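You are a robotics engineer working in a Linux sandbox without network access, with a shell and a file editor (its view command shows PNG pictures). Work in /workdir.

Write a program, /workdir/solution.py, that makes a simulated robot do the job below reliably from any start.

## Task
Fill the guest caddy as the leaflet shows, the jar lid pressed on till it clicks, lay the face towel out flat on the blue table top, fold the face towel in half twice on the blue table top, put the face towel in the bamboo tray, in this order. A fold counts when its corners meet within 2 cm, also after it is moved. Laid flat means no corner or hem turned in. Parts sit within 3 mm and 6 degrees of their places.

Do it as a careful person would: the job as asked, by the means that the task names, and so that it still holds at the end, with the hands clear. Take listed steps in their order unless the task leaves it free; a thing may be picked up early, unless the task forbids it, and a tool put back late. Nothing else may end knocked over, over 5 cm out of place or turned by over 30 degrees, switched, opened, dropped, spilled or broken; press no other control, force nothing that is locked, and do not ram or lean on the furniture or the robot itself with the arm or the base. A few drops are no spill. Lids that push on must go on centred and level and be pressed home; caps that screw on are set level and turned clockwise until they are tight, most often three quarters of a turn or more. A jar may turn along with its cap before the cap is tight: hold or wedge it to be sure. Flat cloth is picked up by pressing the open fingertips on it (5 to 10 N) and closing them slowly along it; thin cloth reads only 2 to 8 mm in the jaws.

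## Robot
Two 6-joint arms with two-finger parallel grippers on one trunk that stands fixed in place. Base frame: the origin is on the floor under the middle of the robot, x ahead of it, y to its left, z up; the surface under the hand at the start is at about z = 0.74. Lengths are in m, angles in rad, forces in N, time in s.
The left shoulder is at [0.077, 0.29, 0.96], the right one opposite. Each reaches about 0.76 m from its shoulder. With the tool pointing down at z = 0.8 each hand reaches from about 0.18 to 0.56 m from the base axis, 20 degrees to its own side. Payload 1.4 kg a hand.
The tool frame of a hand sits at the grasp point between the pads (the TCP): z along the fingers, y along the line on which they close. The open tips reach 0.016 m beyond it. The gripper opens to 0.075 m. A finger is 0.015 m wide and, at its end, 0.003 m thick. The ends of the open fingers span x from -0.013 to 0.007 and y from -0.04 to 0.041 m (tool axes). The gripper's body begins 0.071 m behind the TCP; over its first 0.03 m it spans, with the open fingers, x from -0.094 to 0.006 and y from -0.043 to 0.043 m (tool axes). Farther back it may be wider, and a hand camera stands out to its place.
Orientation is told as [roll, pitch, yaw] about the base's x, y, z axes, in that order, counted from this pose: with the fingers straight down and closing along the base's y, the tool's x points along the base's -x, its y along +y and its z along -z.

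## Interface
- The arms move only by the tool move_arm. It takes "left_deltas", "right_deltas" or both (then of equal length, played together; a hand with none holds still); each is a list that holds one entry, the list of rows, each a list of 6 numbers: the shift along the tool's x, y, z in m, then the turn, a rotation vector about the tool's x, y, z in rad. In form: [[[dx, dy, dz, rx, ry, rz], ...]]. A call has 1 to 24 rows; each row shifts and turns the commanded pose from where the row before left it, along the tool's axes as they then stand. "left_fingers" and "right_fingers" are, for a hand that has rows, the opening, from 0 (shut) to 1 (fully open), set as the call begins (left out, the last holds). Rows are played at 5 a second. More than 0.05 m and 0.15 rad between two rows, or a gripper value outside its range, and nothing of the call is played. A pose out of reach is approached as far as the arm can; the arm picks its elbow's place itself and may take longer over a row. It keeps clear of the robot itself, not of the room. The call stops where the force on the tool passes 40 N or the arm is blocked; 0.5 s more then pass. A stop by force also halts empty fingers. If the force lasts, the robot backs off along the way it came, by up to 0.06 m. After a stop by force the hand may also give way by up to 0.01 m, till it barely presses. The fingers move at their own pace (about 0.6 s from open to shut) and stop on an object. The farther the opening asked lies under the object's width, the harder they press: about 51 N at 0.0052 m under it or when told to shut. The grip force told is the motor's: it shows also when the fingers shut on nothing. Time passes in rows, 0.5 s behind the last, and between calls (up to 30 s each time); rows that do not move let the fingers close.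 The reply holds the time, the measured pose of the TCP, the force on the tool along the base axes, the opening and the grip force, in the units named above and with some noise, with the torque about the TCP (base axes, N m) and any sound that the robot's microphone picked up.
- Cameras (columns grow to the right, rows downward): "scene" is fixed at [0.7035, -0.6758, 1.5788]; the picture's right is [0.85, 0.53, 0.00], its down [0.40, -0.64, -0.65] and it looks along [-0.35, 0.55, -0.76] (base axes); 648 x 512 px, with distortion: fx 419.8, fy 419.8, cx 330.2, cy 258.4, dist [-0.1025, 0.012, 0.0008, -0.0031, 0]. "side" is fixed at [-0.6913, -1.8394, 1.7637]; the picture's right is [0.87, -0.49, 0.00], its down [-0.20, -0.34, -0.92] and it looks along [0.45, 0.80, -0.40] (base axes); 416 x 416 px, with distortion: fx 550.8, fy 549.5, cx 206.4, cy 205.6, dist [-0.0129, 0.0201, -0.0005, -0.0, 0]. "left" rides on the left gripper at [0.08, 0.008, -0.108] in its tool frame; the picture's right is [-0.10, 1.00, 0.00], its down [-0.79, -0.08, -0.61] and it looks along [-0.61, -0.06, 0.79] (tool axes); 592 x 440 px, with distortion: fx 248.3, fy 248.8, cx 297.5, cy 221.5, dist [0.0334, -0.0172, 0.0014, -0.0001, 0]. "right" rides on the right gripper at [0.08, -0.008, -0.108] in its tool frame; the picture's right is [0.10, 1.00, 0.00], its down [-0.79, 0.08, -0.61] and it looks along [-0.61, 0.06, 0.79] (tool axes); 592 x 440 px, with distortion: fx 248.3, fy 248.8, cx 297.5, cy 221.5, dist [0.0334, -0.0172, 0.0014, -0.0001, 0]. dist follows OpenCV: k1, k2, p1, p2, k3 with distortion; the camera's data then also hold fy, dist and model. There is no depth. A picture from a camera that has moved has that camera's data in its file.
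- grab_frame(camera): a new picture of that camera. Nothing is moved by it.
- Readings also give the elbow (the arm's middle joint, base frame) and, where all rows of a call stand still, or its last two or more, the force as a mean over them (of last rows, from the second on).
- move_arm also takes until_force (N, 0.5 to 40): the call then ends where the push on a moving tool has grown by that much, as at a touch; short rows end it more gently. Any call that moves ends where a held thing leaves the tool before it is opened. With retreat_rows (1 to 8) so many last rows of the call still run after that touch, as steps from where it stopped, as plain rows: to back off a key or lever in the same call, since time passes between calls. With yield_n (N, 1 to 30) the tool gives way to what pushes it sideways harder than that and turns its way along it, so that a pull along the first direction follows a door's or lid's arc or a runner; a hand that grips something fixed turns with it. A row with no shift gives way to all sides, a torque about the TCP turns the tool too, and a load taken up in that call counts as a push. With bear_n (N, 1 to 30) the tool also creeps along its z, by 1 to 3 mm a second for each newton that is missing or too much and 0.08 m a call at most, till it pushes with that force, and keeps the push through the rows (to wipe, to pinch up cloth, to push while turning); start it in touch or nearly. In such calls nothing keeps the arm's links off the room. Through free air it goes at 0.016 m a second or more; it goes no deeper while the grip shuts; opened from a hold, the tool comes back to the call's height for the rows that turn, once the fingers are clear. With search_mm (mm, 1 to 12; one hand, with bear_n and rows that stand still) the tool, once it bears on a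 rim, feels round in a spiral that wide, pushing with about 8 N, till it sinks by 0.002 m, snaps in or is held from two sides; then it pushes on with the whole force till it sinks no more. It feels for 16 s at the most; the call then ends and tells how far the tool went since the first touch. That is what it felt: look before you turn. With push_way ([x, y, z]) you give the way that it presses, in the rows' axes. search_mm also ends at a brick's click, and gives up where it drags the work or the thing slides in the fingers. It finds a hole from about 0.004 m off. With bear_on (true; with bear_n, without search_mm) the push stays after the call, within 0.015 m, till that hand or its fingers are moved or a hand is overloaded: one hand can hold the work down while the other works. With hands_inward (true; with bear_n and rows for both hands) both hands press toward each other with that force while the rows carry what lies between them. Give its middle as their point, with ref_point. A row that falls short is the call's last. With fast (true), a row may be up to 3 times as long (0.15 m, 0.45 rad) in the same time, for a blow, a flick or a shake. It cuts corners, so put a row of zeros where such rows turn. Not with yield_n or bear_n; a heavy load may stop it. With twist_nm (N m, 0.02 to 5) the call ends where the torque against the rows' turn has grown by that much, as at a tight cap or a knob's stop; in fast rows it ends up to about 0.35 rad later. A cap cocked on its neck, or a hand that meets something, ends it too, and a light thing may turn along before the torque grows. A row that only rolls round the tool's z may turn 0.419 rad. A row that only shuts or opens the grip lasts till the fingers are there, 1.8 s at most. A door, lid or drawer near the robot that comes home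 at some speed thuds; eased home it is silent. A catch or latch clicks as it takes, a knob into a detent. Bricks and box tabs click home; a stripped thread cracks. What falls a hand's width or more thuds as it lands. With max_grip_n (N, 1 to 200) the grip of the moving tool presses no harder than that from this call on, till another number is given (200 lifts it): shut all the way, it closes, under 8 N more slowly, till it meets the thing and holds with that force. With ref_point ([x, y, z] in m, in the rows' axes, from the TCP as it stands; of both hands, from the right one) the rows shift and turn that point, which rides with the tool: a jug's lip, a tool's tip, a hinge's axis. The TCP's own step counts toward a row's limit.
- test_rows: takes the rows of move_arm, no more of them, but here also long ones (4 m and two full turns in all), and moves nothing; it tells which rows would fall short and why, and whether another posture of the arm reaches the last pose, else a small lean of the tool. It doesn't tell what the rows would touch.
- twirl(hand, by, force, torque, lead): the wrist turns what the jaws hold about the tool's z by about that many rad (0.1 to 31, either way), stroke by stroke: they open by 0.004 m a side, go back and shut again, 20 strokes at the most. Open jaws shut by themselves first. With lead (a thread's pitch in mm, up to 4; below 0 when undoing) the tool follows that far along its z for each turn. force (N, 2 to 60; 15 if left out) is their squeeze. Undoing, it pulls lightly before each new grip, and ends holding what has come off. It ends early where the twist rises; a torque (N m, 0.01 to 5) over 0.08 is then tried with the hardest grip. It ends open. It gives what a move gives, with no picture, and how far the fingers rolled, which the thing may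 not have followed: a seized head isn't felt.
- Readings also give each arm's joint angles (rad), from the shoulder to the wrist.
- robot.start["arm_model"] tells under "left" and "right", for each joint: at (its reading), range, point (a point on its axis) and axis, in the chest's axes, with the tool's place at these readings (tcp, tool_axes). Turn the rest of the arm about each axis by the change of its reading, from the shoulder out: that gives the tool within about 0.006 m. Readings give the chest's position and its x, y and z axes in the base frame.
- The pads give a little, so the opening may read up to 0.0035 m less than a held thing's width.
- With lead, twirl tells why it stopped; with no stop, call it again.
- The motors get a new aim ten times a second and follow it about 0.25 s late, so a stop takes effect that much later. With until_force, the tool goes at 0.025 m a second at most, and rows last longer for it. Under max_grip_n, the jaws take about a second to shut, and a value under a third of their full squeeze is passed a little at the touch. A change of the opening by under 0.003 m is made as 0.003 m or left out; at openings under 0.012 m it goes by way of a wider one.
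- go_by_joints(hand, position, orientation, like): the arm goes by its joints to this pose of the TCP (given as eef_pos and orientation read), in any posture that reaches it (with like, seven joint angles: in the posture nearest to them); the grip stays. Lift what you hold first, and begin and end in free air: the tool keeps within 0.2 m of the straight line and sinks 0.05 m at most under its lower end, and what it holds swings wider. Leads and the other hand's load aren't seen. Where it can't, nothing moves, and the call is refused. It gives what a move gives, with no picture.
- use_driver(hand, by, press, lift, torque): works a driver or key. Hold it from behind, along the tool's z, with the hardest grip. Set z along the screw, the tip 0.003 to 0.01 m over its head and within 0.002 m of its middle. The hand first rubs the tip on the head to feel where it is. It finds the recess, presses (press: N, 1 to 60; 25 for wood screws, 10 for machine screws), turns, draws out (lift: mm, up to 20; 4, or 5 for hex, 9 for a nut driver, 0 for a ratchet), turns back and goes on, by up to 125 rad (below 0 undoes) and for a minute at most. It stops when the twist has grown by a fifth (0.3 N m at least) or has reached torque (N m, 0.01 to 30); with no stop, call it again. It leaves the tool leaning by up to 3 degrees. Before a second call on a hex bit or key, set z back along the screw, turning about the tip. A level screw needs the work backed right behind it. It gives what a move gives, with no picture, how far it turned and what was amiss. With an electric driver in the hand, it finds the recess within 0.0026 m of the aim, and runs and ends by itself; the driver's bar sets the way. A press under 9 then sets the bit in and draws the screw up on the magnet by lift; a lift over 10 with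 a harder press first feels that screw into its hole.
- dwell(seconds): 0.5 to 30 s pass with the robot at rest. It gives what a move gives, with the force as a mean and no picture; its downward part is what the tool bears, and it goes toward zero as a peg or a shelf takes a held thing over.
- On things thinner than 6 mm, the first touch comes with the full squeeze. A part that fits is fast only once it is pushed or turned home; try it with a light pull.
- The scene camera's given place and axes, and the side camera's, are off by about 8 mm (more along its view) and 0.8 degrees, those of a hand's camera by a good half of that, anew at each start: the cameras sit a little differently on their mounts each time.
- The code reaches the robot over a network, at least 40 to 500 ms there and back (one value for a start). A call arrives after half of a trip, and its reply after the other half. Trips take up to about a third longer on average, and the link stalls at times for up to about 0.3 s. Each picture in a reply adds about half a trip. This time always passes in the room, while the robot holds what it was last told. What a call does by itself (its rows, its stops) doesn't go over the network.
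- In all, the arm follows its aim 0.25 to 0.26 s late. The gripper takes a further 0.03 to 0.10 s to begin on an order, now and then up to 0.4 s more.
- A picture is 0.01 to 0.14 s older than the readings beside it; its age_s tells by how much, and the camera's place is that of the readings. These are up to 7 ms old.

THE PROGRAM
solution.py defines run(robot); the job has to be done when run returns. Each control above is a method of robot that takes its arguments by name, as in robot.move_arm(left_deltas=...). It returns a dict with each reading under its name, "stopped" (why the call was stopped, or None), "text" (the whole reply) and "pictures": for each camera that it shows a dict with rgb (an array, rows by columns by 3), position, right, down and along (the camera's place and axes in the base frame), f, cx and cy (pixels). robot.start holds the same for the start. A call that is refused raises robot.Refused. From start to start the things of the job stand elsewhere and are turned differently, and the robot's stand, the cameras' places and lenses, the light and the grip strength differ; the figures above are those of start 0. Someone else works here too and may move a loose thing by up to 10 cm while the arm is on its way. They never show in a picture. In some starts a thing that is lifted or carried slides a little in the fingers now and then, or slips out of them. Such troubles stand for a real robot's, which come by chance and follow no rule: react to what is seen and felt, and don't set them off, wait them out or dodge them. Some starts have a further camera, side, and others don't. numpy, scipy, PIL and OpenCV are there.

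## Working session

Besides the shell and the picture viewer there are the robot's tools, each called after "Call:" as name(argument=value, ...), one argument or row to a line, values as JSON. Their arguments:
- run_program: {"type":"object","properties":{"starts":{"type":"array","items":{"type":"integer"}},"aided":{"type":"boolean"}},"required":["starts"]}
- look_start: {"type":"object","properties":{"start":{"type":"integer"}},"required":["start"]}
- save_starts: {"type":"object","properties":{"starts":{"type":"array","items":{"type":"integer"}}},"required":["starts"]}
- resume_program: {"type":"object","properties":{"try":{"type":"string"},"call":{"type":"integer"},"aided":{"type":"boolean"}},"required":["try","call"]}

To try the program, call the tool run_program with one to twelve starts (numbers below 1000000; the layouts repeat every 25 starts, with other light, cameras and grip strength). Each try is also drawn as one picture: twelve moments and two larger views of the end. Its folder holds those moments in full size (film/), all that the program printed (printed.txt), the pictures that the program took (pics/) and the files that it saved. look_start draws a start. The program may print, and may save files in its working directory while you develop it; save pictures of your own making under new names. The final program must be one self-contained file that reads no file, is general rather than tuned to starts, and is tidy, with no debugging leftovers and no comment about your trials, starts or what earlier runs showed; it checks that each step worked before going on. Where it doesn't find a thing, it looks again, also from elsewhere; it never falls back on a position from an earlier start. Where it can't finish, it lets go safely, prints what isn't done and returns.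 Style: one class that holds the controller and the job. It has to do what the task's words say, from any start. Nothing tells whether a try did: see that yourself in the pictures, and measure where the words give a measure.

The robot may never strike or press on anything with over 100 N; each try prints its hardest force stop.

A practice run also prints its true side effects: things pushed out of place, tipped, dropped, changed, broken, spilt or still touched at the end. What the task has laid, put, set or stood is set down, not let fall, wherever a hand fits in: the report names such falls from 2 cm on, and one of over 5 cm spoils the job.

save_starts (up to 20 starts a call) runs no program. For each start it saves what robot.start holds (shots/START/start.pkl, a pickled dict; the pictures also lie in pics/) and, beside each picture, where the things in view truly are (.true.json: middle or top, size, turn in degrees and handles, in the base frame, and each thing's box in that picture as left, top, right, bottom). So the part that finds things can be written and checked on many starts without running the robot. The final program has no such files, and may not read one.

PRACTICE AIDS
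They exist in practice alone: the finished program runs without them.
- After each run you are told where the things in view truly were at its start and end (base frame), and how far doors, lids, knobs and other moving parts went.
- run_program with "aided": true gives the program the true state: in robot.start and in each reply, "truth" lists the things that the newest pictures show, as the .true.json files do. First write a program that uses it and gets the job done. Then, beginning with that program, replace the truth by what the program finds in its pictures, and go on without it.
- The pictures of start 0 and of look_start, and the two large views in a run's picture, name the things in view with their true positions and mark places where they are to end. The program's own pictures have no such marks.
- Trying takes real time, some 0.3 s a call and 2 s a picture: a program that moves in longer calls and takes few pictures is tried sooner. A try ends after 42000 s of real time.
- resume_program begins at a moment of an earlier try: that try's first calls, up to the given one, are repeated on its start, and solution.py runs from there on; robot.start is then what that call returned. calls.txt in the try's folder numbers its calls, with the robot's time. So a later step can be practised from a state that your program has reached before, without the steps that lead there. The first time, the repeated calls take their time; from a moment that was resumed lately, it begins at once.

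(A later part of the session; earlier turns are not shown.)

```bash
cd /workdir/dev && cat > e2.py <<'E'
from lib import *
import re
for r in ['057_start221','057_start415','057_start365','057_start390','057_start426','057_start381']:
    L=open('/workdir/runs/%s/log.txt'%r).read(); D=pickle.load(open('/workdir/runs/%s/log.pkl'%r,'rb')); S=states(r)
    for m in re.finditer(r'\[(\d+) \d+\] STEP f2',L):
        k=int(m[1]); n=next(j for j in range(k,k+25) if D['calls'][j][1].get('max_grip_n'))
        kk=min(x for x in S if x>n); kb=max(x for x in S if x<=n); J=job_at(D,S,kb) if False else None
        st=pickle.loads(S[kb]); 
        J=GuestCaddyJob.__new__(GuestCaddyJob); vars(J).update(st); chest=np.array(D['start']['chest position']); J.arms={h:chain(D['start']['arm_model'][h],chest) for h in HANDS}
        out=[]
        for j in (n-2,n-1,n):
            J.reading=D['calls'][j][2]
            if 'right_eef_pos' not in J.reading: continue
            p,ax=J.pose('right'); o=J.reading['right_opening']; t=J.tip('right'); f=[t+s*(o/2+.0015)*ax[:,1] for s in (-1,1)]
            out.append('z %4.1f %4.1f att %s F %s'%(*sorted([(x[2]-TABLE)*1e3 for x in f]),J.attitude('right')[1:].round(2),np.round(J.force('right')).astype(int)))
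        print(r[9:],k,' | '.join(out[1:]),'jaws %.1f'%(o*1e3),np.round(t[:2],2))
    del D
E
python e2.py; grep -n "def tip_at" -A8 ../src/*.py; grep -n "^TIP" ../src/*.py; grep -n "def pose_of" -A4 ../src/*.py
```

```text
221 189 z  3.1 15.3 att [ 0.46 -0.24] F [-1 -2  8] | z  7.0  8.2 att [ 0.48 -0.2 ] F [1 7 6] jaws 2.9 [0.41 0.09]
221 204 z  3.1 14.8 att [ 0.45 -0.23] F [0 1 9] | z  7.8  8.9 att [ 0.45 -0.19] F [2 7 4] jaws 2.7 [0.4 0.1]
221 220 z  2.5 13.4 att [ 0.44 -0.22] F [-2 -5  8] | z 10.7 11.8 att [ 0.46 -0.18] F [2 8 4] jaws 3.0 [0.4  0.11]
221 412 z  2.0 14.1 att [ 0.45 -0.24] F [ 2  3 10] | z  8.9 10.1 att [ 0.48 -0.19] F [2 7 6] jaws 3.5 [0.42 0.1 ]
415 101 z  8.3 21.2 att [ 0.44 -0.26] F [ 1  3 15] | z 10.0 10.5 att [ 0.49 -0.18] F [1 8 9] jaws 0.0 [0.41 0.1 ]
415 117 z  8.4 19.8 att [ 0.61 -0.23] F [ 0  3 10] | z 12.7 14.1 att [ 0.65 -0.19] F [2 6 6] jaws 4.2 [0.42 0.11]
415 272 z  7.1 18.6 att [ 0.62 -0.23] F [-3 -4  8] | z 10.9 12.4 att [ 0.64 -0.19] F [2 7 6] jaws 4.7 [0.42 0.1 ]
365 101 z  8.8 20.1 att [ 0.62 -0.22] F [-2 -2 11] | z 10.9 12.4 att [ 0.65 -0.18] F [2 7 6] jaws 5.9 [0.42 0.1 ]
365 587 z  6.2 18.4 att [ 0.6  -0.24] F [-1  0 13] | z 10.3 11.8 att [ 0.61 -0.2 ] F [0 4 6] jaws 4.4 [0.4  0.09]
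390 318 z  6.6 18.4 att [ 0.61 -0.24] F [-2 -2 11] | z 11.6 12.9 att [ 0.66 -0.19] F [2 6 6] jaws 4.2 [0.43 0.1 ]
426 268 z  2.1 14.4 att [ 0.16 -0.24] F [-2 -3  8] | z 12.7 14.4 att [ 0.16 -0.22] F [3 5 7] jaws 4.8 [ 0.41 -0.05]
426 511 z  2.0 14.6 att [ 0.15 -0.25] F [-2 -1  9] | z  6.0  7.8 att [ 0.16 -0.21] F [4 6 6] jaws 5.8 [ 0.41 -0.06]
381 99 z  4.5 16.9 att [ 0.46 -0.24] F [ 1  1 10] | z  8.8 10.4 att [ 0.48 -0.21] F [2 4 7] jaws 4.9 [0.42 0.09]
../src/37_body.py:109:def tip_at(tip, axes):
../src/37_body.py-110-    """The pose that puts the fingers' ends at a place."""
../src/37_body.py-111-    return tip - axes @ TIP, axes
../src/37_body.py-112-
../src/37_body.py-113-
../src/37_body.py-114-def raised(pose, height):
../src/37_body.py-115-    return pose[0] + height * UP, pose[1]
../src/37_body.py-116-
../src/37_body.py-117-
../src/37_body.py:5:TIP = np.array([0.001, 0.0, 0.016])   # middle of the fingers' ends, in the tool frame
../src/37_body.py:118:def pose_of(spot):
../src/37_body.py-119-    return tip_at(spot.tip, tool_axes(*spot.attitude))
../src/37_body.py-120-
../src/37_body.py-121-
../src/37_body.py-122-def plan_cost(plan):
```

```bash
cd /workdir && wc -l src/*.py && cat src/70_towel.py
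```

```text
    28 src/00_head.py
   139 src/10_geom.py
   117 src/20_shapes.py
   318 src/30_vision.py
   248 src/35_cloth.py
   123 src/37_body.py
   219 src/50_core.py
   130 src/55_move.py
   138 src/57_plan.py
   133 src/60_find.py
   329 src/65_parts.py
   558 src/70_towel.py
    30 src/90_job.py
  2510 total

    # ------------------------------------------------------------------------ handling cloth

    def see_towel(self, points, z=CLOTH):
        """The towel's whole outline, from as many places as that takes; it is expected at points."""
        views, cloth = [], None
        for hand in ("right", "left") * 3:
            wider = points + 0.02 * unit(points - points.mean(0))
            self.park(OTHER[hand])
            self.travel({hand: self.vantage(hand, np.insert(wider, 2, TABLE, 1))}, OPENING)
            views.append(self.look(hand))
            cloth = cloth_outline(views, z)
            if cloth is None:
                points = self.towel_place() + [0.03, 0.15 * (len(views) % 3 - 1)]
            elif cloth.seen.mean() < 0.985:
                beyond = cloth.points[~cloth.seen][::5]
                points = np.vstack([beyond + 0.02 * unit(beyond - cloth.middle), cloth.points[::60]])
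            elif len(views) < 2 and all(neat_corners(cloth, lie) is None for lie in (FLAT, HALF, QUARTER)):
                points = cloth.points[::20]
            else:
                break
        if cloth is None:
            raise Trouble("cannot find the towel")
        low, high = cloth.points.min(0), cloth.points.max(0)
        self.heap = solid(at((low + high) / 2, TABLE), np.eye(3), (*(high - low) / 2, 0.04))
        return cloth

    def towel_place(self):
        """Corners of the freest square for the flat towel: near left, near right, far right and
        far left."""
        solids, best = self.solids(), (-np.inf, None)
        columns = [Record(**{**vars(box), "half": box.half + 0.1 * UP}) for box in solids]
        square = TOWEL / 2 * np.array([[-1, 1], [-1, -1], [1, -1], [1, 1]])
        sheet = block(square[1:3, 0] + [0.0, DRAG / 2], square[2:, 1], (0.0, 0.0), 0.02)
        camera = block((-0.025, 0.045), (0.21, 0.26), (0.075, 0.075))   # as the left side is taken
        shoulders = np.array([self.arms[hand].points[0, :2] for hand in HANDS + HANDS[::-1]])
        edge = self.table_front or self.things["tray"].p[0] - SHAPES["tray"].size[0]
        front = max(edge + 0.01, STAND.half[0] + 0.03)
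        wanted = [0.025 if box is self.leaflet else 0.02 + 1.3 * box.half[2] for box in solids]
        for x, y, yaw in product(front + np.arange(0.15, 0.24, 0.005), np.arange(-0.3, 0.15, 0.007),
                                 (0.0, -0.1, 0.1, -0.2)):
            turn = yawed(yaw).T
            corners = square @ turn[:2, :2] + [x, y]
            far = norm(corners - shoulders).max()
            near = corners[:, 0].min()
            value = min(near - front, 0.022) + 0.15 * min(near, 0.28) - 0.4 * max(far - 0.62, 0.0) \
                - 0.01 * far - 0.04 * abs(yaw)
            if value > best[0]:
                room = gaps(sheet @ turn + [x, y, CLOTH], columns)
                value -= (0.4 * np.maximum(wanted - room, 0) + 2 * np.maximum(0.008 - room, 0)).sum()
                value -= 0.5 * max(0.01 - gaps(camera @ turn + [x, y, CLOTH], solids).min(), 0)
                best = max(best, (value, corners), key=lambda option: option[0])
        return best[1]

    def tip(self, hand):
        p, axes = self.pose(hand)
        return p + axes @ TIP

    def attitude(self, hand):
        """Yaw, pitch and roll of a hand."""
        p, axes = self.pose(hand)
        yaw, roll, back = Rotation.from_matrix(axes @ DOWN).as_euler("ZXY")
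        return np.array([self.facing(hand, p, yaw), -back, roll])

    def facing(self, hand, p, yaw):
        """The same yaw, counted within half a turn of the arm's bearing."""
        return self.bearing(hand, p) + wrap(yaw - self.bearing(hand, p))

    def off_tray(self, points):
        """How far each of the points lies outside the tray's rim."""
        tray = self.things["tray"]
        return np.abs((points - tray.p[:2]) @ tray.axes[:2, :2]).max(1) - SHAPES["tray"].size[0]

    def astride_rim(self, pose, opening):
        """Whether the tray's rim would be between the ends of the open fingers, or under one."""
        p, axes = pose
        off = self.off_tray((p + axes @ TIP + np.outer([-0.5, 0.5], opening * axes[:, 1]))[:, :2])
        return off.min() < 0.007 and off.max() > -0.017

    def spot(self, hand, corners, tip, yaw, rolls=(0.0,), opening=PINCH, pitches=PITCHES, but=()):
        """The fingers' ends at a place by some corners, the hand as upright as can be; or None."""
        yaw = self.facing(hand, tip, yaw)
        for lean, pitch, roll in sorted((abs(pitch) + 4 * abs(roll), pitch, roll)
                                        for pitch, roll in product(pitches, rolls)):
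            pose = tip_at(tip, tool_axes(yaw, pitch, roll))
            if not self.astride_rim(pose, opening + 0.008) \
                    and self.room(hand, pose, opening, 0.04, self.solids(*but)) > 0.006:
                return Record(corners=[Record(**vars(corner)) for corner in corners], tip=tip,
                              attitude=np.array([yaw, pitch, roll]),
                              choices=(yaw, rolls, opening, pitches, but),
                              cost=lean + 0.1 * abs(yaw - self.bearing(hand, tip)))
        return None

    def aloft(self, hand, tips, attitudes):
        """Poses with the fingers' ends at the tips, leaning where the arm needs it."""
        def pose(i, lean):
            across = turned_left(unit(tips[i][:2] - self.arms[hand].points[0, :2]))
            return tip_at(tips[i], rot(-lean * at(across, 0.0)) @ tool_axes(*attitudes[i]))

        def least_lean(i):
            leans = sorted(np.arange(-0.6, 1.5, 0.1), key=abs)
            for solids in (self.solids("tray"), []):
                for lean in leans:
                    if self.room(hand, pose(i, lean), 0.01, 0.0, solids) > 0.005:
                        return lean
            return 0.0

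        leans = np.array([least_lean(i) for i in range(len(tips))])
        slope = 0.1 * np.abs(np.arange(len(tips))[:, None] - np.arange(len(tips)))
        leans = np.maximum((leans - slope).max(1), 0.0) + np.minimum((leans + slope).min(1), 0.0)
        return [pose(i, lean) for i, lean in enumerate(leans)]

    def carry(self, lines, attitudes, step, **options):
        """Takes the fingers' ends along lines of as many points, in step with each other, while
        each hand turns evenly to an attitude."""
        lines = {hand: np.array([self.tip(hand), *line]) for hand, line in lines.items()}
        turns = {hand: (self.attitude(hand), attitudes[hand]) for hand in lines}
        run = np.cumsum([0.0, *np.max([norm(np.diff(line, axis=0)) for line in lines.values()], 0)])
        count = max(run[-1] / step, *(norm(last - first) / 0.12 for first, last in turns.values()))
        shares = np.linspace(0.0, 1.0, int(count) + 2)[1:]
        stop = self.move({hand: self.aloft(
            hand, np.column_stack([np.interp(shares * run[-1], run, values) for values in line.T]),
            turns[hand][0] + np.outer(shares, turns[hand][1] - turns[hand][0]))
            for hand, line in lines.items()}, step=0.07, **options)
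        if stop:
            raise Trouble(stop)

    def sight(self, spots, finder, opening=PINCH):
        """Looks at the spots' corners from just above, and moves the spots along with them.  Gives
        the last view."""
        for _ in range(2):
            self.travel({hand: self.aloft(
                hand, [at(np.mean([c.xy + INSET * c.inward for c in spot.corners], 0), CLOTH + 0.055)],
                [spot.attitude * [1, 1, 0]])[0] for hand, spot in spots.items()}, opening)
            moved = 0.0
            for hand, spot in spots.items():
                view, shifts = self.look(hand), []
                for corner in spot.corners:
                    with suppress(Trouble):
                        shifts.append(finder(view, corner) - corner.xy)
                if not shifts:
                    raise Trouble("the towel is not where it was seen")
                agree = norm(shifts[0] - shifts[-1]) < 0.018
                shift = np.mean(shifts, 0) if agree else min(shifts, key=norm)
                spot.tip, moved = spot.tip + at(shift, 0.0), max(moved, norm(shift))
                for corner in spot.corners:
                    corner.xy = corner.xy + shift
                spot.attitude = (self.spot(hand, spot.corners, spot.tip, *spot.choices) or spot).attitude
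            if moved < 0.015:
                break
        return view

    def press_on(self, poses, opening, force, over):
        """Sets open fingers down at poses, from a well found place so high over them."""
        if any(self.astride_rim(pose, opening) for pose in poses.values()):
            raise Trouble("the towel is too close to the tray's rim")
        self.move({hand: [raised(pose, 0.04), raised(pose, over)] for hand, pose in poses.items()},
                  step=0.02, fingers=dict.fromkeys(poses, opening))
        for hand, pose in poses.items():
            self.settle(hand, raised(pose, over), 0.0015, 2)
        stop = self.move({hand: [pose] for hand, pose in poses.items()}, step=0.008, press=force,
                         rest=1)
        if stop:
            raise Trouble(stop)

    def holds_cloth(self, hand, layers=1):
        return SQUEEZED[layers] < self.reading[hand + "_opening"] < 0.026

    def pinch(self, spots, finder=near_corner, tries=3, opening=PINCH):
        """Presses the open fingers on the cloth and shuts them; after a miss, farther in."""
        for _ in range(tries):
            self.sight(spots, finder, opening)
            poses = {hand: pose_of(spot) for hand, spot in spots.items()}
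            self.press_on(poses, opening, 6.0, 0.03)
            self.grip(dict.fromkeys(spots, 0.0), max_grip_n=50.0)
            self.move({hand: [raised(pose, 0.015)] for hand, pose in poses.items()}, step=0.01)
            spots = {hand: spot for hand, spot in spots.items() if not self.holds_cloth(hand)}
            if not spots:
                return
            self.withdraw(spots)
            for spot in spots.values():
                spot.tip = spot.tip + at(0.006 * np.mean([c.inward for c in spot.corners], 0), 0.0)
        raise Trouble("missed the towel")

    def edge_spot(self, corner, inward, along, roll, opening):
        """Where the right hand begins to scoop an edge that runs along a way from a corner: the
        hand leans, so that one finger stands on the table outside and the other on the cloth."""
        tip = at(corner + 0.05 * along + (opening / 2 * np.cos(roll) - 0.008) * inward,
                 TABLE + opening / 2 * abs(np.sin(roll)))
        spot = self.spot("right", [Record(xy=corner, inward=unit(inward + along))], tip,
                         heading(np.sign(roll) * inward) - np.pi / 2, [roll], opening, but=["tray"])
        if spot is None:
            raise Trouble("no way to take the towel's edge")
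        self.park("left")
        return spot

    def scoop(self, spot, inward, layers, opening, depth, end_roll=None, rise=0.8):
        """The right hand takes all layers at an edge: its lower finger slides so deep under them
        as the fingers shut.  Gives the way from the spot's corner to the fingers."""
        hand, thickness = "right", LAYER * layers
        self.sight({hand: spot}, partial(square_corner, z=TABLE + thickness / 2 + 0.002), OPENING)
        p, axes = pose_of(spot)
        self.press_on({hand: (p, axes)}, opening, 7.0, thickness + 0.004)
        lower = spot.tip - (opening / 2 - 0.002) * np.sign(spot.attitude[2]) * axes[:, 1]
        q = reach(self.true_arm(hand), *tip_at(
            lower + at((depth + 0.008) * inward, rise * thickness - 0.002),
            tool_axes(*spot.attitude[:2], end_roll or spot.attitude[2])))[0]
        way = q + self.give(hand, q, -7.0 * UP) - self.aims[hand]
        stop = self.play({hand: self.aims[hand] + np.outer([0.4, 0.8, 1.0, 1.0, 1.0], way)},
                         {hand: 0.0}, max_grip_n=50.0)
        if stop or not self.holds_cloth(hand, layers):
            self.let_slip({hand: -(depth + 0.008) * inward}, 0.8 * opening)
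            raise Trouble(stop or "missed a layer of the towel")
        return self.tip(hand)[:2] - spot.corners[0].xy

    def let_slip(self, outwards, opening=0.03):
        """Opens the fingers a little and draws them off the cloth, so far outwards and then up."""
        self.grip(dict.fromkeys(outwards, opening), rows=2)
        self.carry({hand: [self.tip(hand) + at(share * way, rise)
                           for share, rise in ((0.45, 0.003), (1.0, 0.015), (1.3, 0.06))]
                    for hand, way in outwards.items()},
                   {hand: self.attitude(hand) for hand in outwards}, 0.009)

    def withdraw(self, hands):
        """Opens the fingers and lifts the hands clear of the cloth."""
        self.grip(dict.fromkeys(hands, PINCH), rows=2)
        self.move({hand: [self.lifted(hand, self.pose(hand), 0.84)] for hand in hands}, step=0.02)

    def put_cloth_down(self, square, ends=HANDS):
        """Draws out over the square what still hangs from the hands, and lets go of it; ends
        tells which hand goes to the near left corner and which to the near right."""
        hanging = [hand for hand in HANDS if self.holds_cloth(hand) and self.tip(hand)[2] > TABLE + 0.04]
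        lines, ahead = {}, unit(square[3] - square[0])
        for hand, corner in zip(ends, corners_of(square)):
            # Cloth that hangs from one corner is drawn on the slant, which squares one of its hems.
            way, most = (ahead, 0.24) if len(hanging) > 1 else (1.13 * corner.inward - 0.2 * ahead, 0.34)
            xy, z = corner.xy + 0.04 * corner.inward, self.tip(hand)[2]
            far = next((far for far in np.arange(min(z - TABLE, most), 0.0, -0.02)
                        if norm(xy + far * way - self.arms[hand].points[0, :2]) < 0.68), 0.0)
            lines[hand] = [at(xy + far * way, z), at(xy, TABLE + 0.02)]
        with suppress(Trouble):
            if hanging:
                self.carry({hand: lines[hand] for hand in hanging},
                           {hand: self.attitude(hand) * [1, 0, 0] for hand in hanging}, 0.02)
        with suppress(Trouble):
            self.withdraw(HANDS)

    # ------------------------------------------------------------------------ spreading the towel

    def take_spot(self, hand, corner, twist, inset=INSET, but=()):
        tip = at(corner.xy + inset * corner.inward, CLOTH)
        yaw = heading(corner.inward) + SIDE[hand] * twist
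        rolls = np.sign(np.sin(self.bearing(hand, tip) - yaw)) * np.array([0.0, 0.12, 0.24])
        return self.spot(hand, [corner], tip, yaw, rolls, but=but)

    def put_spot(self, hand, corner, twist):
< truncated lines 272-323 >
...ad = unit(square[3] - square[0])
        lengths = {hand: (square[3] - puts[hand].tip[:2]) @ ahead for hand in HANDS}

        def over(hand, far, height):
            return at(puts[hand].tip[:2] + far * ahead, TABLE + height)

        beyond = next((far for far in np.arange(DRAG + 0.025, 0.02, -0.01) if all(
            norm((over(hand, lengths[hand] + far, 0.0) - self.arms[hand].points[0])[:2]) < 0.695
            for hand in HANDS)), 0.02)
        self.pinch(takes)
        lines = swung([self.tip(hand) for hand in HANDS], [over(hand, 0.12, 0.0) for hand in HANDS],
                      (0.0, 0.3, 0.65, 1.0))
        tops = {hand: np.array([(self.bearing(hand, over(hand, 0.3, 0.0)) + 2 * put.attitude[0]) / 3,
                                0.0, 0.0]) for hand, put in puts.items()}
        self.carry({hand: [*map(at, line, TABLE + np.array([0.06, 0.11, 0.15, 0.19])),
                           over(hand, 0.2, 0.33), over(hand, lengths[hand] + beyond, 0.31)]
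                    for hand, line in zip(HANDS, lines)}, tops, 0.025, rest=6)
        self.carry({hand: [over(hand, *station) for station in (
            (length + beyond, length + 0.025), (length + beyond - 0.005, length + 0.01),
            (length + beyond - 0.105, length - 0.035), (0.05, 0.04), (0.02, 0.02), (0.0, 0.015))]
            for hand, length in lengths.items()}, {hand: puts[hand].attitude for hand in HANDS}, 0.02)
        self.let_slip({hand: put.outward for hand, put in puts.items()})

    def tug(self, corners, square, height, inset=INSET + 0.004, end=None):
        """Lifts the towel so high by the first of the corners that a hand can take, and draws it
        to an end of the square's near side, by default that hand's own.  Gives that hand."""
        for corner in corners:
            hands = sorted(HANDS, key=lambda hand: norm(self.arms[hand].points[0, :2] - corner.xy))
            takes = [(take.cost + TWISTS[twist] + hands.index(hand), hand, take)
                     for hand, twist in product(hands, TWISTS)
                     if (take := self.take_spot(hand, corner, twist, inset, ["tray"]))]
            if takes:
                _, hand, take = min(takes, key=lambda option: option[0])
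                self.tried.append(corner.xy)
                self.park(OTHER[hand])
                self.pinch({hand: take})
                xy, middle = self.tip(hand)[:2], square.mean(0)
                yaw = self.bearing(hand, middle) if height > 0.1 else take.attitude[0]
                self.carry({hand: [at(xy + share * height * (middle - xy), TABLE + rise * height)
                                   for share, rise in ((0.8, 0.4), (2.0, 1.0))]},
                           {hand: np.array([yaw, 0.0, 0.0])}, 0.025)
                self.put_cloth_down(square, HANDS[::1 if end in (None, hand) else -1])
                return hand
        raise Trouble("no way to take the towel")

    def times_tried(self, xy):
        return sum(norm(xy - place) < 0.04 for place in self.tried)

    def shake_out(self, cloth, square, avoided, inset=INSET + 0.004):
        """Lets the towel hang from a corner that lies far from a place, and draws it out anew."""
        corners = cloth_corners(cloth) + [Record(xy=xy, inward=unit(cloth.middle - xy), doubt=3.0)
                                          for xy in cloth.points[::80]]
        corners.sort(key=lambda c: c.doubt + 2 * self.times_tried(c.xy) - 10 * norm(c.xy - avoided))
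        self.tried = [self.tip(self.tug(corners, square, 0.36, inset))[:2]]

    def spread_out(self, cloth, square):
        """One step towards a flat towel: lays it out by a hem, draws in a hem that is too far off,
        or shakes it out by the end that trailed, which is a true corner as a rule."""
        share, found = cloth.area / TOWEL ** 2, hems(cloth)
        for hem in found:   # what has left the towel far from flat was rather a crease than a hem
            hem.doubt += self.times_tried(hem.middle) * np.interp(share, [0.8, 0.93], [2.1, 0.25])
        found.sort(key=lambda hem: hem.doubt)
        near = [hem for hem in found[:2] if hem.doubt < 2.0
                and unit(hem.ends[1].xy - hem.ends[0].xy) @ unit(square[1] - square[0]) > 0.5]
        plan = self.best_lay(found, square)
        if plan:
            self.tried.append(np.mean([plan[hand].take.corners[0].xy for hand in HANDS], 0))
            self.lay(plan, square)
            self.tried += 2 * [square[:2].mean(0)]
        elif near:
            self.tried.append(near[0].middle)
            hand, corner = max(zip(HANDS, near[0].ends),
                               key=lambda end: norm(self.arms[end[0]].points[0, :2] - end[1].xy))
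            self.tug([corner], square, 0.05, end=hand)
        elif len(self.tried) > 2 and share < 0.56:   # it lies doubled
            self.shake_out(cloth, square, self.tried[-1], DEEP)
        else:
            self.shake_out(cloth, square, self.tried[-1] if self.tried else cloth.middle)

    # ------------------------------------------------------------------------ folding the towel

    def crease_place(self, square):
        """The middle of the first crease and the way from there to the hems: close to the tray,
        and turned where the right hand needs that to get round the left end."""
        rim = self.things["tray"].p[1] + SHAPES["tray"].size[1]
        ahead = yawed(np.clip(2.5 * (rim + 0.34), 0.0, 0.3))[:2, 0]
        corner = [max(square[:2, 0].min(), STAND.half[0] + 0.15) + TOWEL * ahead[1],
                  max(rim + 0.045 - 0.075 * ahead[1], -0.36)]
        return corner + TOWEL / 2 * turned_left(ahead), ahead

    def side_spot(self, hand, near, far, inward):
        """Where a hand draws up a ridge across the middle of the side between two corners."""
        middle, away = (near.xy + far.xy) / 2, unit(far.xy - near.xy)
        ends = [Record(xy=middle + sign * 0.151 * away, inward=end.inward)
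                for sign, end in ((-1, near), (1, far))]
        for inset, twist in SIDE_HOLDS:
            spot = self.spot(hand, ends, at(middle + inset * inward, CLOTH),
                             heading(inward) + twist, pitches=(0.3, 0.45, 0.6, 0.7))
            if spot:
                return spot
        raise Trouble("no way to take the towel's side")

    def fold_once(self, flat, square):
        """Both hands lift the towel by the middles of its sides and lay it down doubled, its
        crease towards the robot.  Gives the corners where it is to be expected."""
        corners, across = corners_of(flat), leftwards(flat)
        spots = {"left": self.side_spot("left", corners[0], corners[3], -across),
                 "right": self.side_spot("right", corners[1], corners[2], across)}
        self.pinch(spots, square_corner, 1, 0.04)
        if any(self.reading[hand + "_opening"] > 0.0065 for hand in HANDS):
            raise Trouble("the towel is pleated between the fingers")
        span = norm(self.tip("left") - self.tip("right"))
        crease, ahead = self.crease_place(square)
        left = turned_left(ahead)

        def along(*stations):
            return {hand: [at(crease + SIDE[hand] * span / 2 * left + far * ahead, TABLE + height)
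                           for far, height in stations] for hand in HANDS}

        def leaning(roll):
            return {hand: np.array([heading(ahead) - SIDE[hand] * np.pi / 2, spot.attitude[1],
                                    SIDE[hand] * roll]) for hand, spot in spots.items()}

        lines = swung([self.tip(hand) for hand in HANDS],
                      [line[0] for line in along((0.235, 0.0)).values()], (0.0, 0.0, 0.3, 0.65, 1.0))
        self.carry({hand: [*map(at, line, TABLE + np.array([0.06, 0.15, 0.165, 0.165, 0.165]))]
                    for hand, line in zip(HANDS, lines)}, leaning(0.2), 0.015, rest=6)
        self.carry(along((0.225, 0.15), (0.155, 0.118), (0.118, 0.1)), leaning(0.55), 0.012)
        self.carry(along((0.058, 0.045), (0.03, 0.024), (0.005, 0.016)), leaning(0.7), 0.012)
        self.let_slip({hand: -0.025 * ahead + SIDE[hand] * 0.012 * left for hand in HANDS})
        return crease + TOWEL / 2 * np.array([left, -left, ahead - left, ahead + left])

    def fold_again(self, half, square):
        """The right hand turns the left half of the doubled towel over onto the right half."""
        hand, left, opening = "right", leftwards(half), 0.048
        ahead = -turned_left(left)
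        spot = self.edge_spot(half[3], -left, -ahead, -0.25, opening)
        bite, beside = self.scoop(spot, -left, 2, opening, 0.044) @ np.array([-left, ahead]).T
        goal, start = Record(xy=half[2], inward=unit(left - ahead)), self.tip(hand)

        def arc(shares):
            end = at(goal.xy + (beside + 0.001) * ahead + 0.023 * left, TABLE + 0.02)
            return [start + share * (end - start) + 0.095 * np.sin(np.pi * share) * UP
                    for share in shares]

        def leaning(roll):
            return {hand: np.array([*spot.attitude[:2], roll])}

        put_roll = next((roll for roll in np.arange(0.85, 0.35, -0.1) if self.room(
            hand, tip_at(arc([1.0])[0], tool_axes(*leaning(roll)[hand])), 0.024, 0.0,
            self.solids()) > 0.003), 0.35)
        self.carry({hand: arc(np.linspace(0.05, 0.5, 10))}, leaning(0.25), 0.015)
        goal.xy = square_corner(self.look(hand), goal, HALF.level)
        self.carry({hand: arc(np.linspace(0.55, 1.0, 10))}, leaning(put_roll), 0.012)
        self.let_slip({hand: -(bite + 0.004) * left}, 0.024)
        return goal.xy + TOWEL / 2 * np.array([left - ahead, -ahead, 0 * ahead, left])

    def neaten(self, corners, i, level, force=4.0):
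        """Wipes the top layer out to the corner at which the layers are free, till they meet."""
        hand, corner = "right", corners_of(corners)[i]
        for wipes in range(4):
            spot = self.spot(hand, [corner], at(corner.xy + 0.045 * corner.inward, level + 0.008),
                             heading(corners[i + 1] - corners[i]) - np.pi / 2, (0.0, 0.2), 0.0,
                             but=["tray"])
            if spot is None:
                break
            view = self.sight({hand: spot}, partial(square_corner, z=level + 0.002), OPENING)
            corner = spot.corners[0]
            gap = top_corner(view, corner, level + 0.009) - corner.xy
            if norm(gap) < 0.013 + 0.002 * wipes:
                return
            if wipes < 3:
                spot.tip = spot.tip + at(gap, 0.0)
                self.press_on({hand: pose_of(spot)}, 0.003, force, 0.012)
                p, axes = self.pose(hand)
                self.settle(hand, (p - at(gap - 0.004 * unit(gap), 0.0), axes), 0.003)
                self.go(hand, raised(self.pose(hand), 0.03), step=0.01)
        raise Trouble("the towel's corners do not meet")

    def lift_folded(self, quarter, opening=0.056, roll=0.43, depth=0.04, *more):
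        """Lifts the folded towel by its open side.  Gives how far from the edges of its free corner
        the fingers hold it, and the hand's pitch."""
        hand, left = "right", leftwards(quarter)
        spot = self.edge_spot(quarter[2], left, turned_left(left), roll, opening)
        bite, beside = self.scoop(spot, left, 4, opening, depth, *more) @ np.array([left, turned_left(left)]).T
        self.carry({hand: [self.tip(hand) + at(far * left, height) for far, height in
                           ((0.02, 0.06), (0.07, 0.16 - bite), (0.09, 0.2 - bite))]},
                   {hand: np.array([*spot.attitude[:2], 0.22])}, 0.015)
        return bite, beside, spot.attitude[1]

    def put_in_tray(self, quarter, square):
        """Draws the folded towel out in the tray, its open side towards the robot."""
        hand, above = "right", self.things["tray"].p + [-0.07, 0.0, 0.22]
        self.neaten(quarter, 2, QUARTER.level)
        self.travel({hand: self.lifted(hand, (above, tool_axes(0.0, 0.1)), 0.0)}, OPENING)
        if "tray" not in self.look(hand).landmarks:
            del self.things["tray"]
            self.find(["tray"], [hand])
        bite, beside, pitch = self.lift_folded(quarter)
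        tray, hanging = self.things["tray"], 0.15 - bite
        ahead = yawed(wrap(heading(tray.axes[:, 0]), np.pi / 2))[:2, 0]
        end = tray.p[:2] + (bite - 0.084) * ahead + (beside - 0.074) * turned_left(ahead)

        def lead(stations, roll, step, **options):
            self.carry({hand: [at(end + share * hanging * ahead, TABLE + height)
                               for share, height in stations]},
                       {hand: np.array([heading(ahead) - np.pi / 2, pitch, roll])}, step, **options)

        lead([(1.12, hanging + 0.06)], 0.3, 0.02, rest=3)
        lead([(1.12, hanging + 0.03), (0.87, 0.92 * hanging), (0.38, 0.48 * hanging), (0.13, 0.035),
              (0.0, 0.027)], 0.5, 0.012)
        self.let_slip({hand: -(bite + 0.002) * ahead})
        return tray.p[:2] + 0.085 * np.array([[-1, 1], [-1, -1], [1, -1], [1, 1]])

    def in_place(self, cloth, lie, slack):
        """Whether the towel is in the tray when stored, and else wholly on the table."""
        off = self.off_tray(cloth.points)
        if lie is STORED:
            return off.max() < 0.003 + slack
        overhang = (self.table_front or 0.0) - cloth.points[:, 0].min()
        return max(overhang - 0.005, -off.min()) < 4 * slack + 0.01 * (lie is not FLAT)

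    def do_towel(self):
        """Looks after each step whether the towel lies as it should.  A step that has left it as it
        was is tried again; where it has come to lie otherwise, all begins anew."""
        steps = (self.fold_once, self.fold_again, self.put_in_tray)
        square = self.towel_place()
        points, done, tries = square + [0.04, 0.0], 0, 0
        for look in range(60):
            lie, slack = (FLAT, HALF, QUARTER, STORED)[done], 0.0002 * max(look - 25, 0)
            try:
                cloth = self.see_towel(points, lie.level)
                points, corners = cloth.points[::20], neat_corners(cloth, lie, slack)
                if corners is not None and self.in_place(cloth, lie, slack) and tries < 4:
                    tries, self.tried = tries + 1, []
                    if lie is STORED:
                        return self.neaten(corners, 1, lie.level)
                    points = steps[done](corners, square)
                    done, tries = done + 1, 0
                    continue
                points = square = self.towel_place()
                done, tries = 0, 0
                if lie is FLAT:
                    self.spread_out(cloth, square)
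                else:   # by the corner at which its layers are free
                    self.shake_out(cloth, square, cloth.middle + [0.1 if lie is STORED else -0.1, 0.1],
                                   DEEP)
            except Trouble as trouble:
                print("Towel:", trouble)
                self.put_cloth_down(square)
        raise Trouble("the towel is not folded and in the tray")
```

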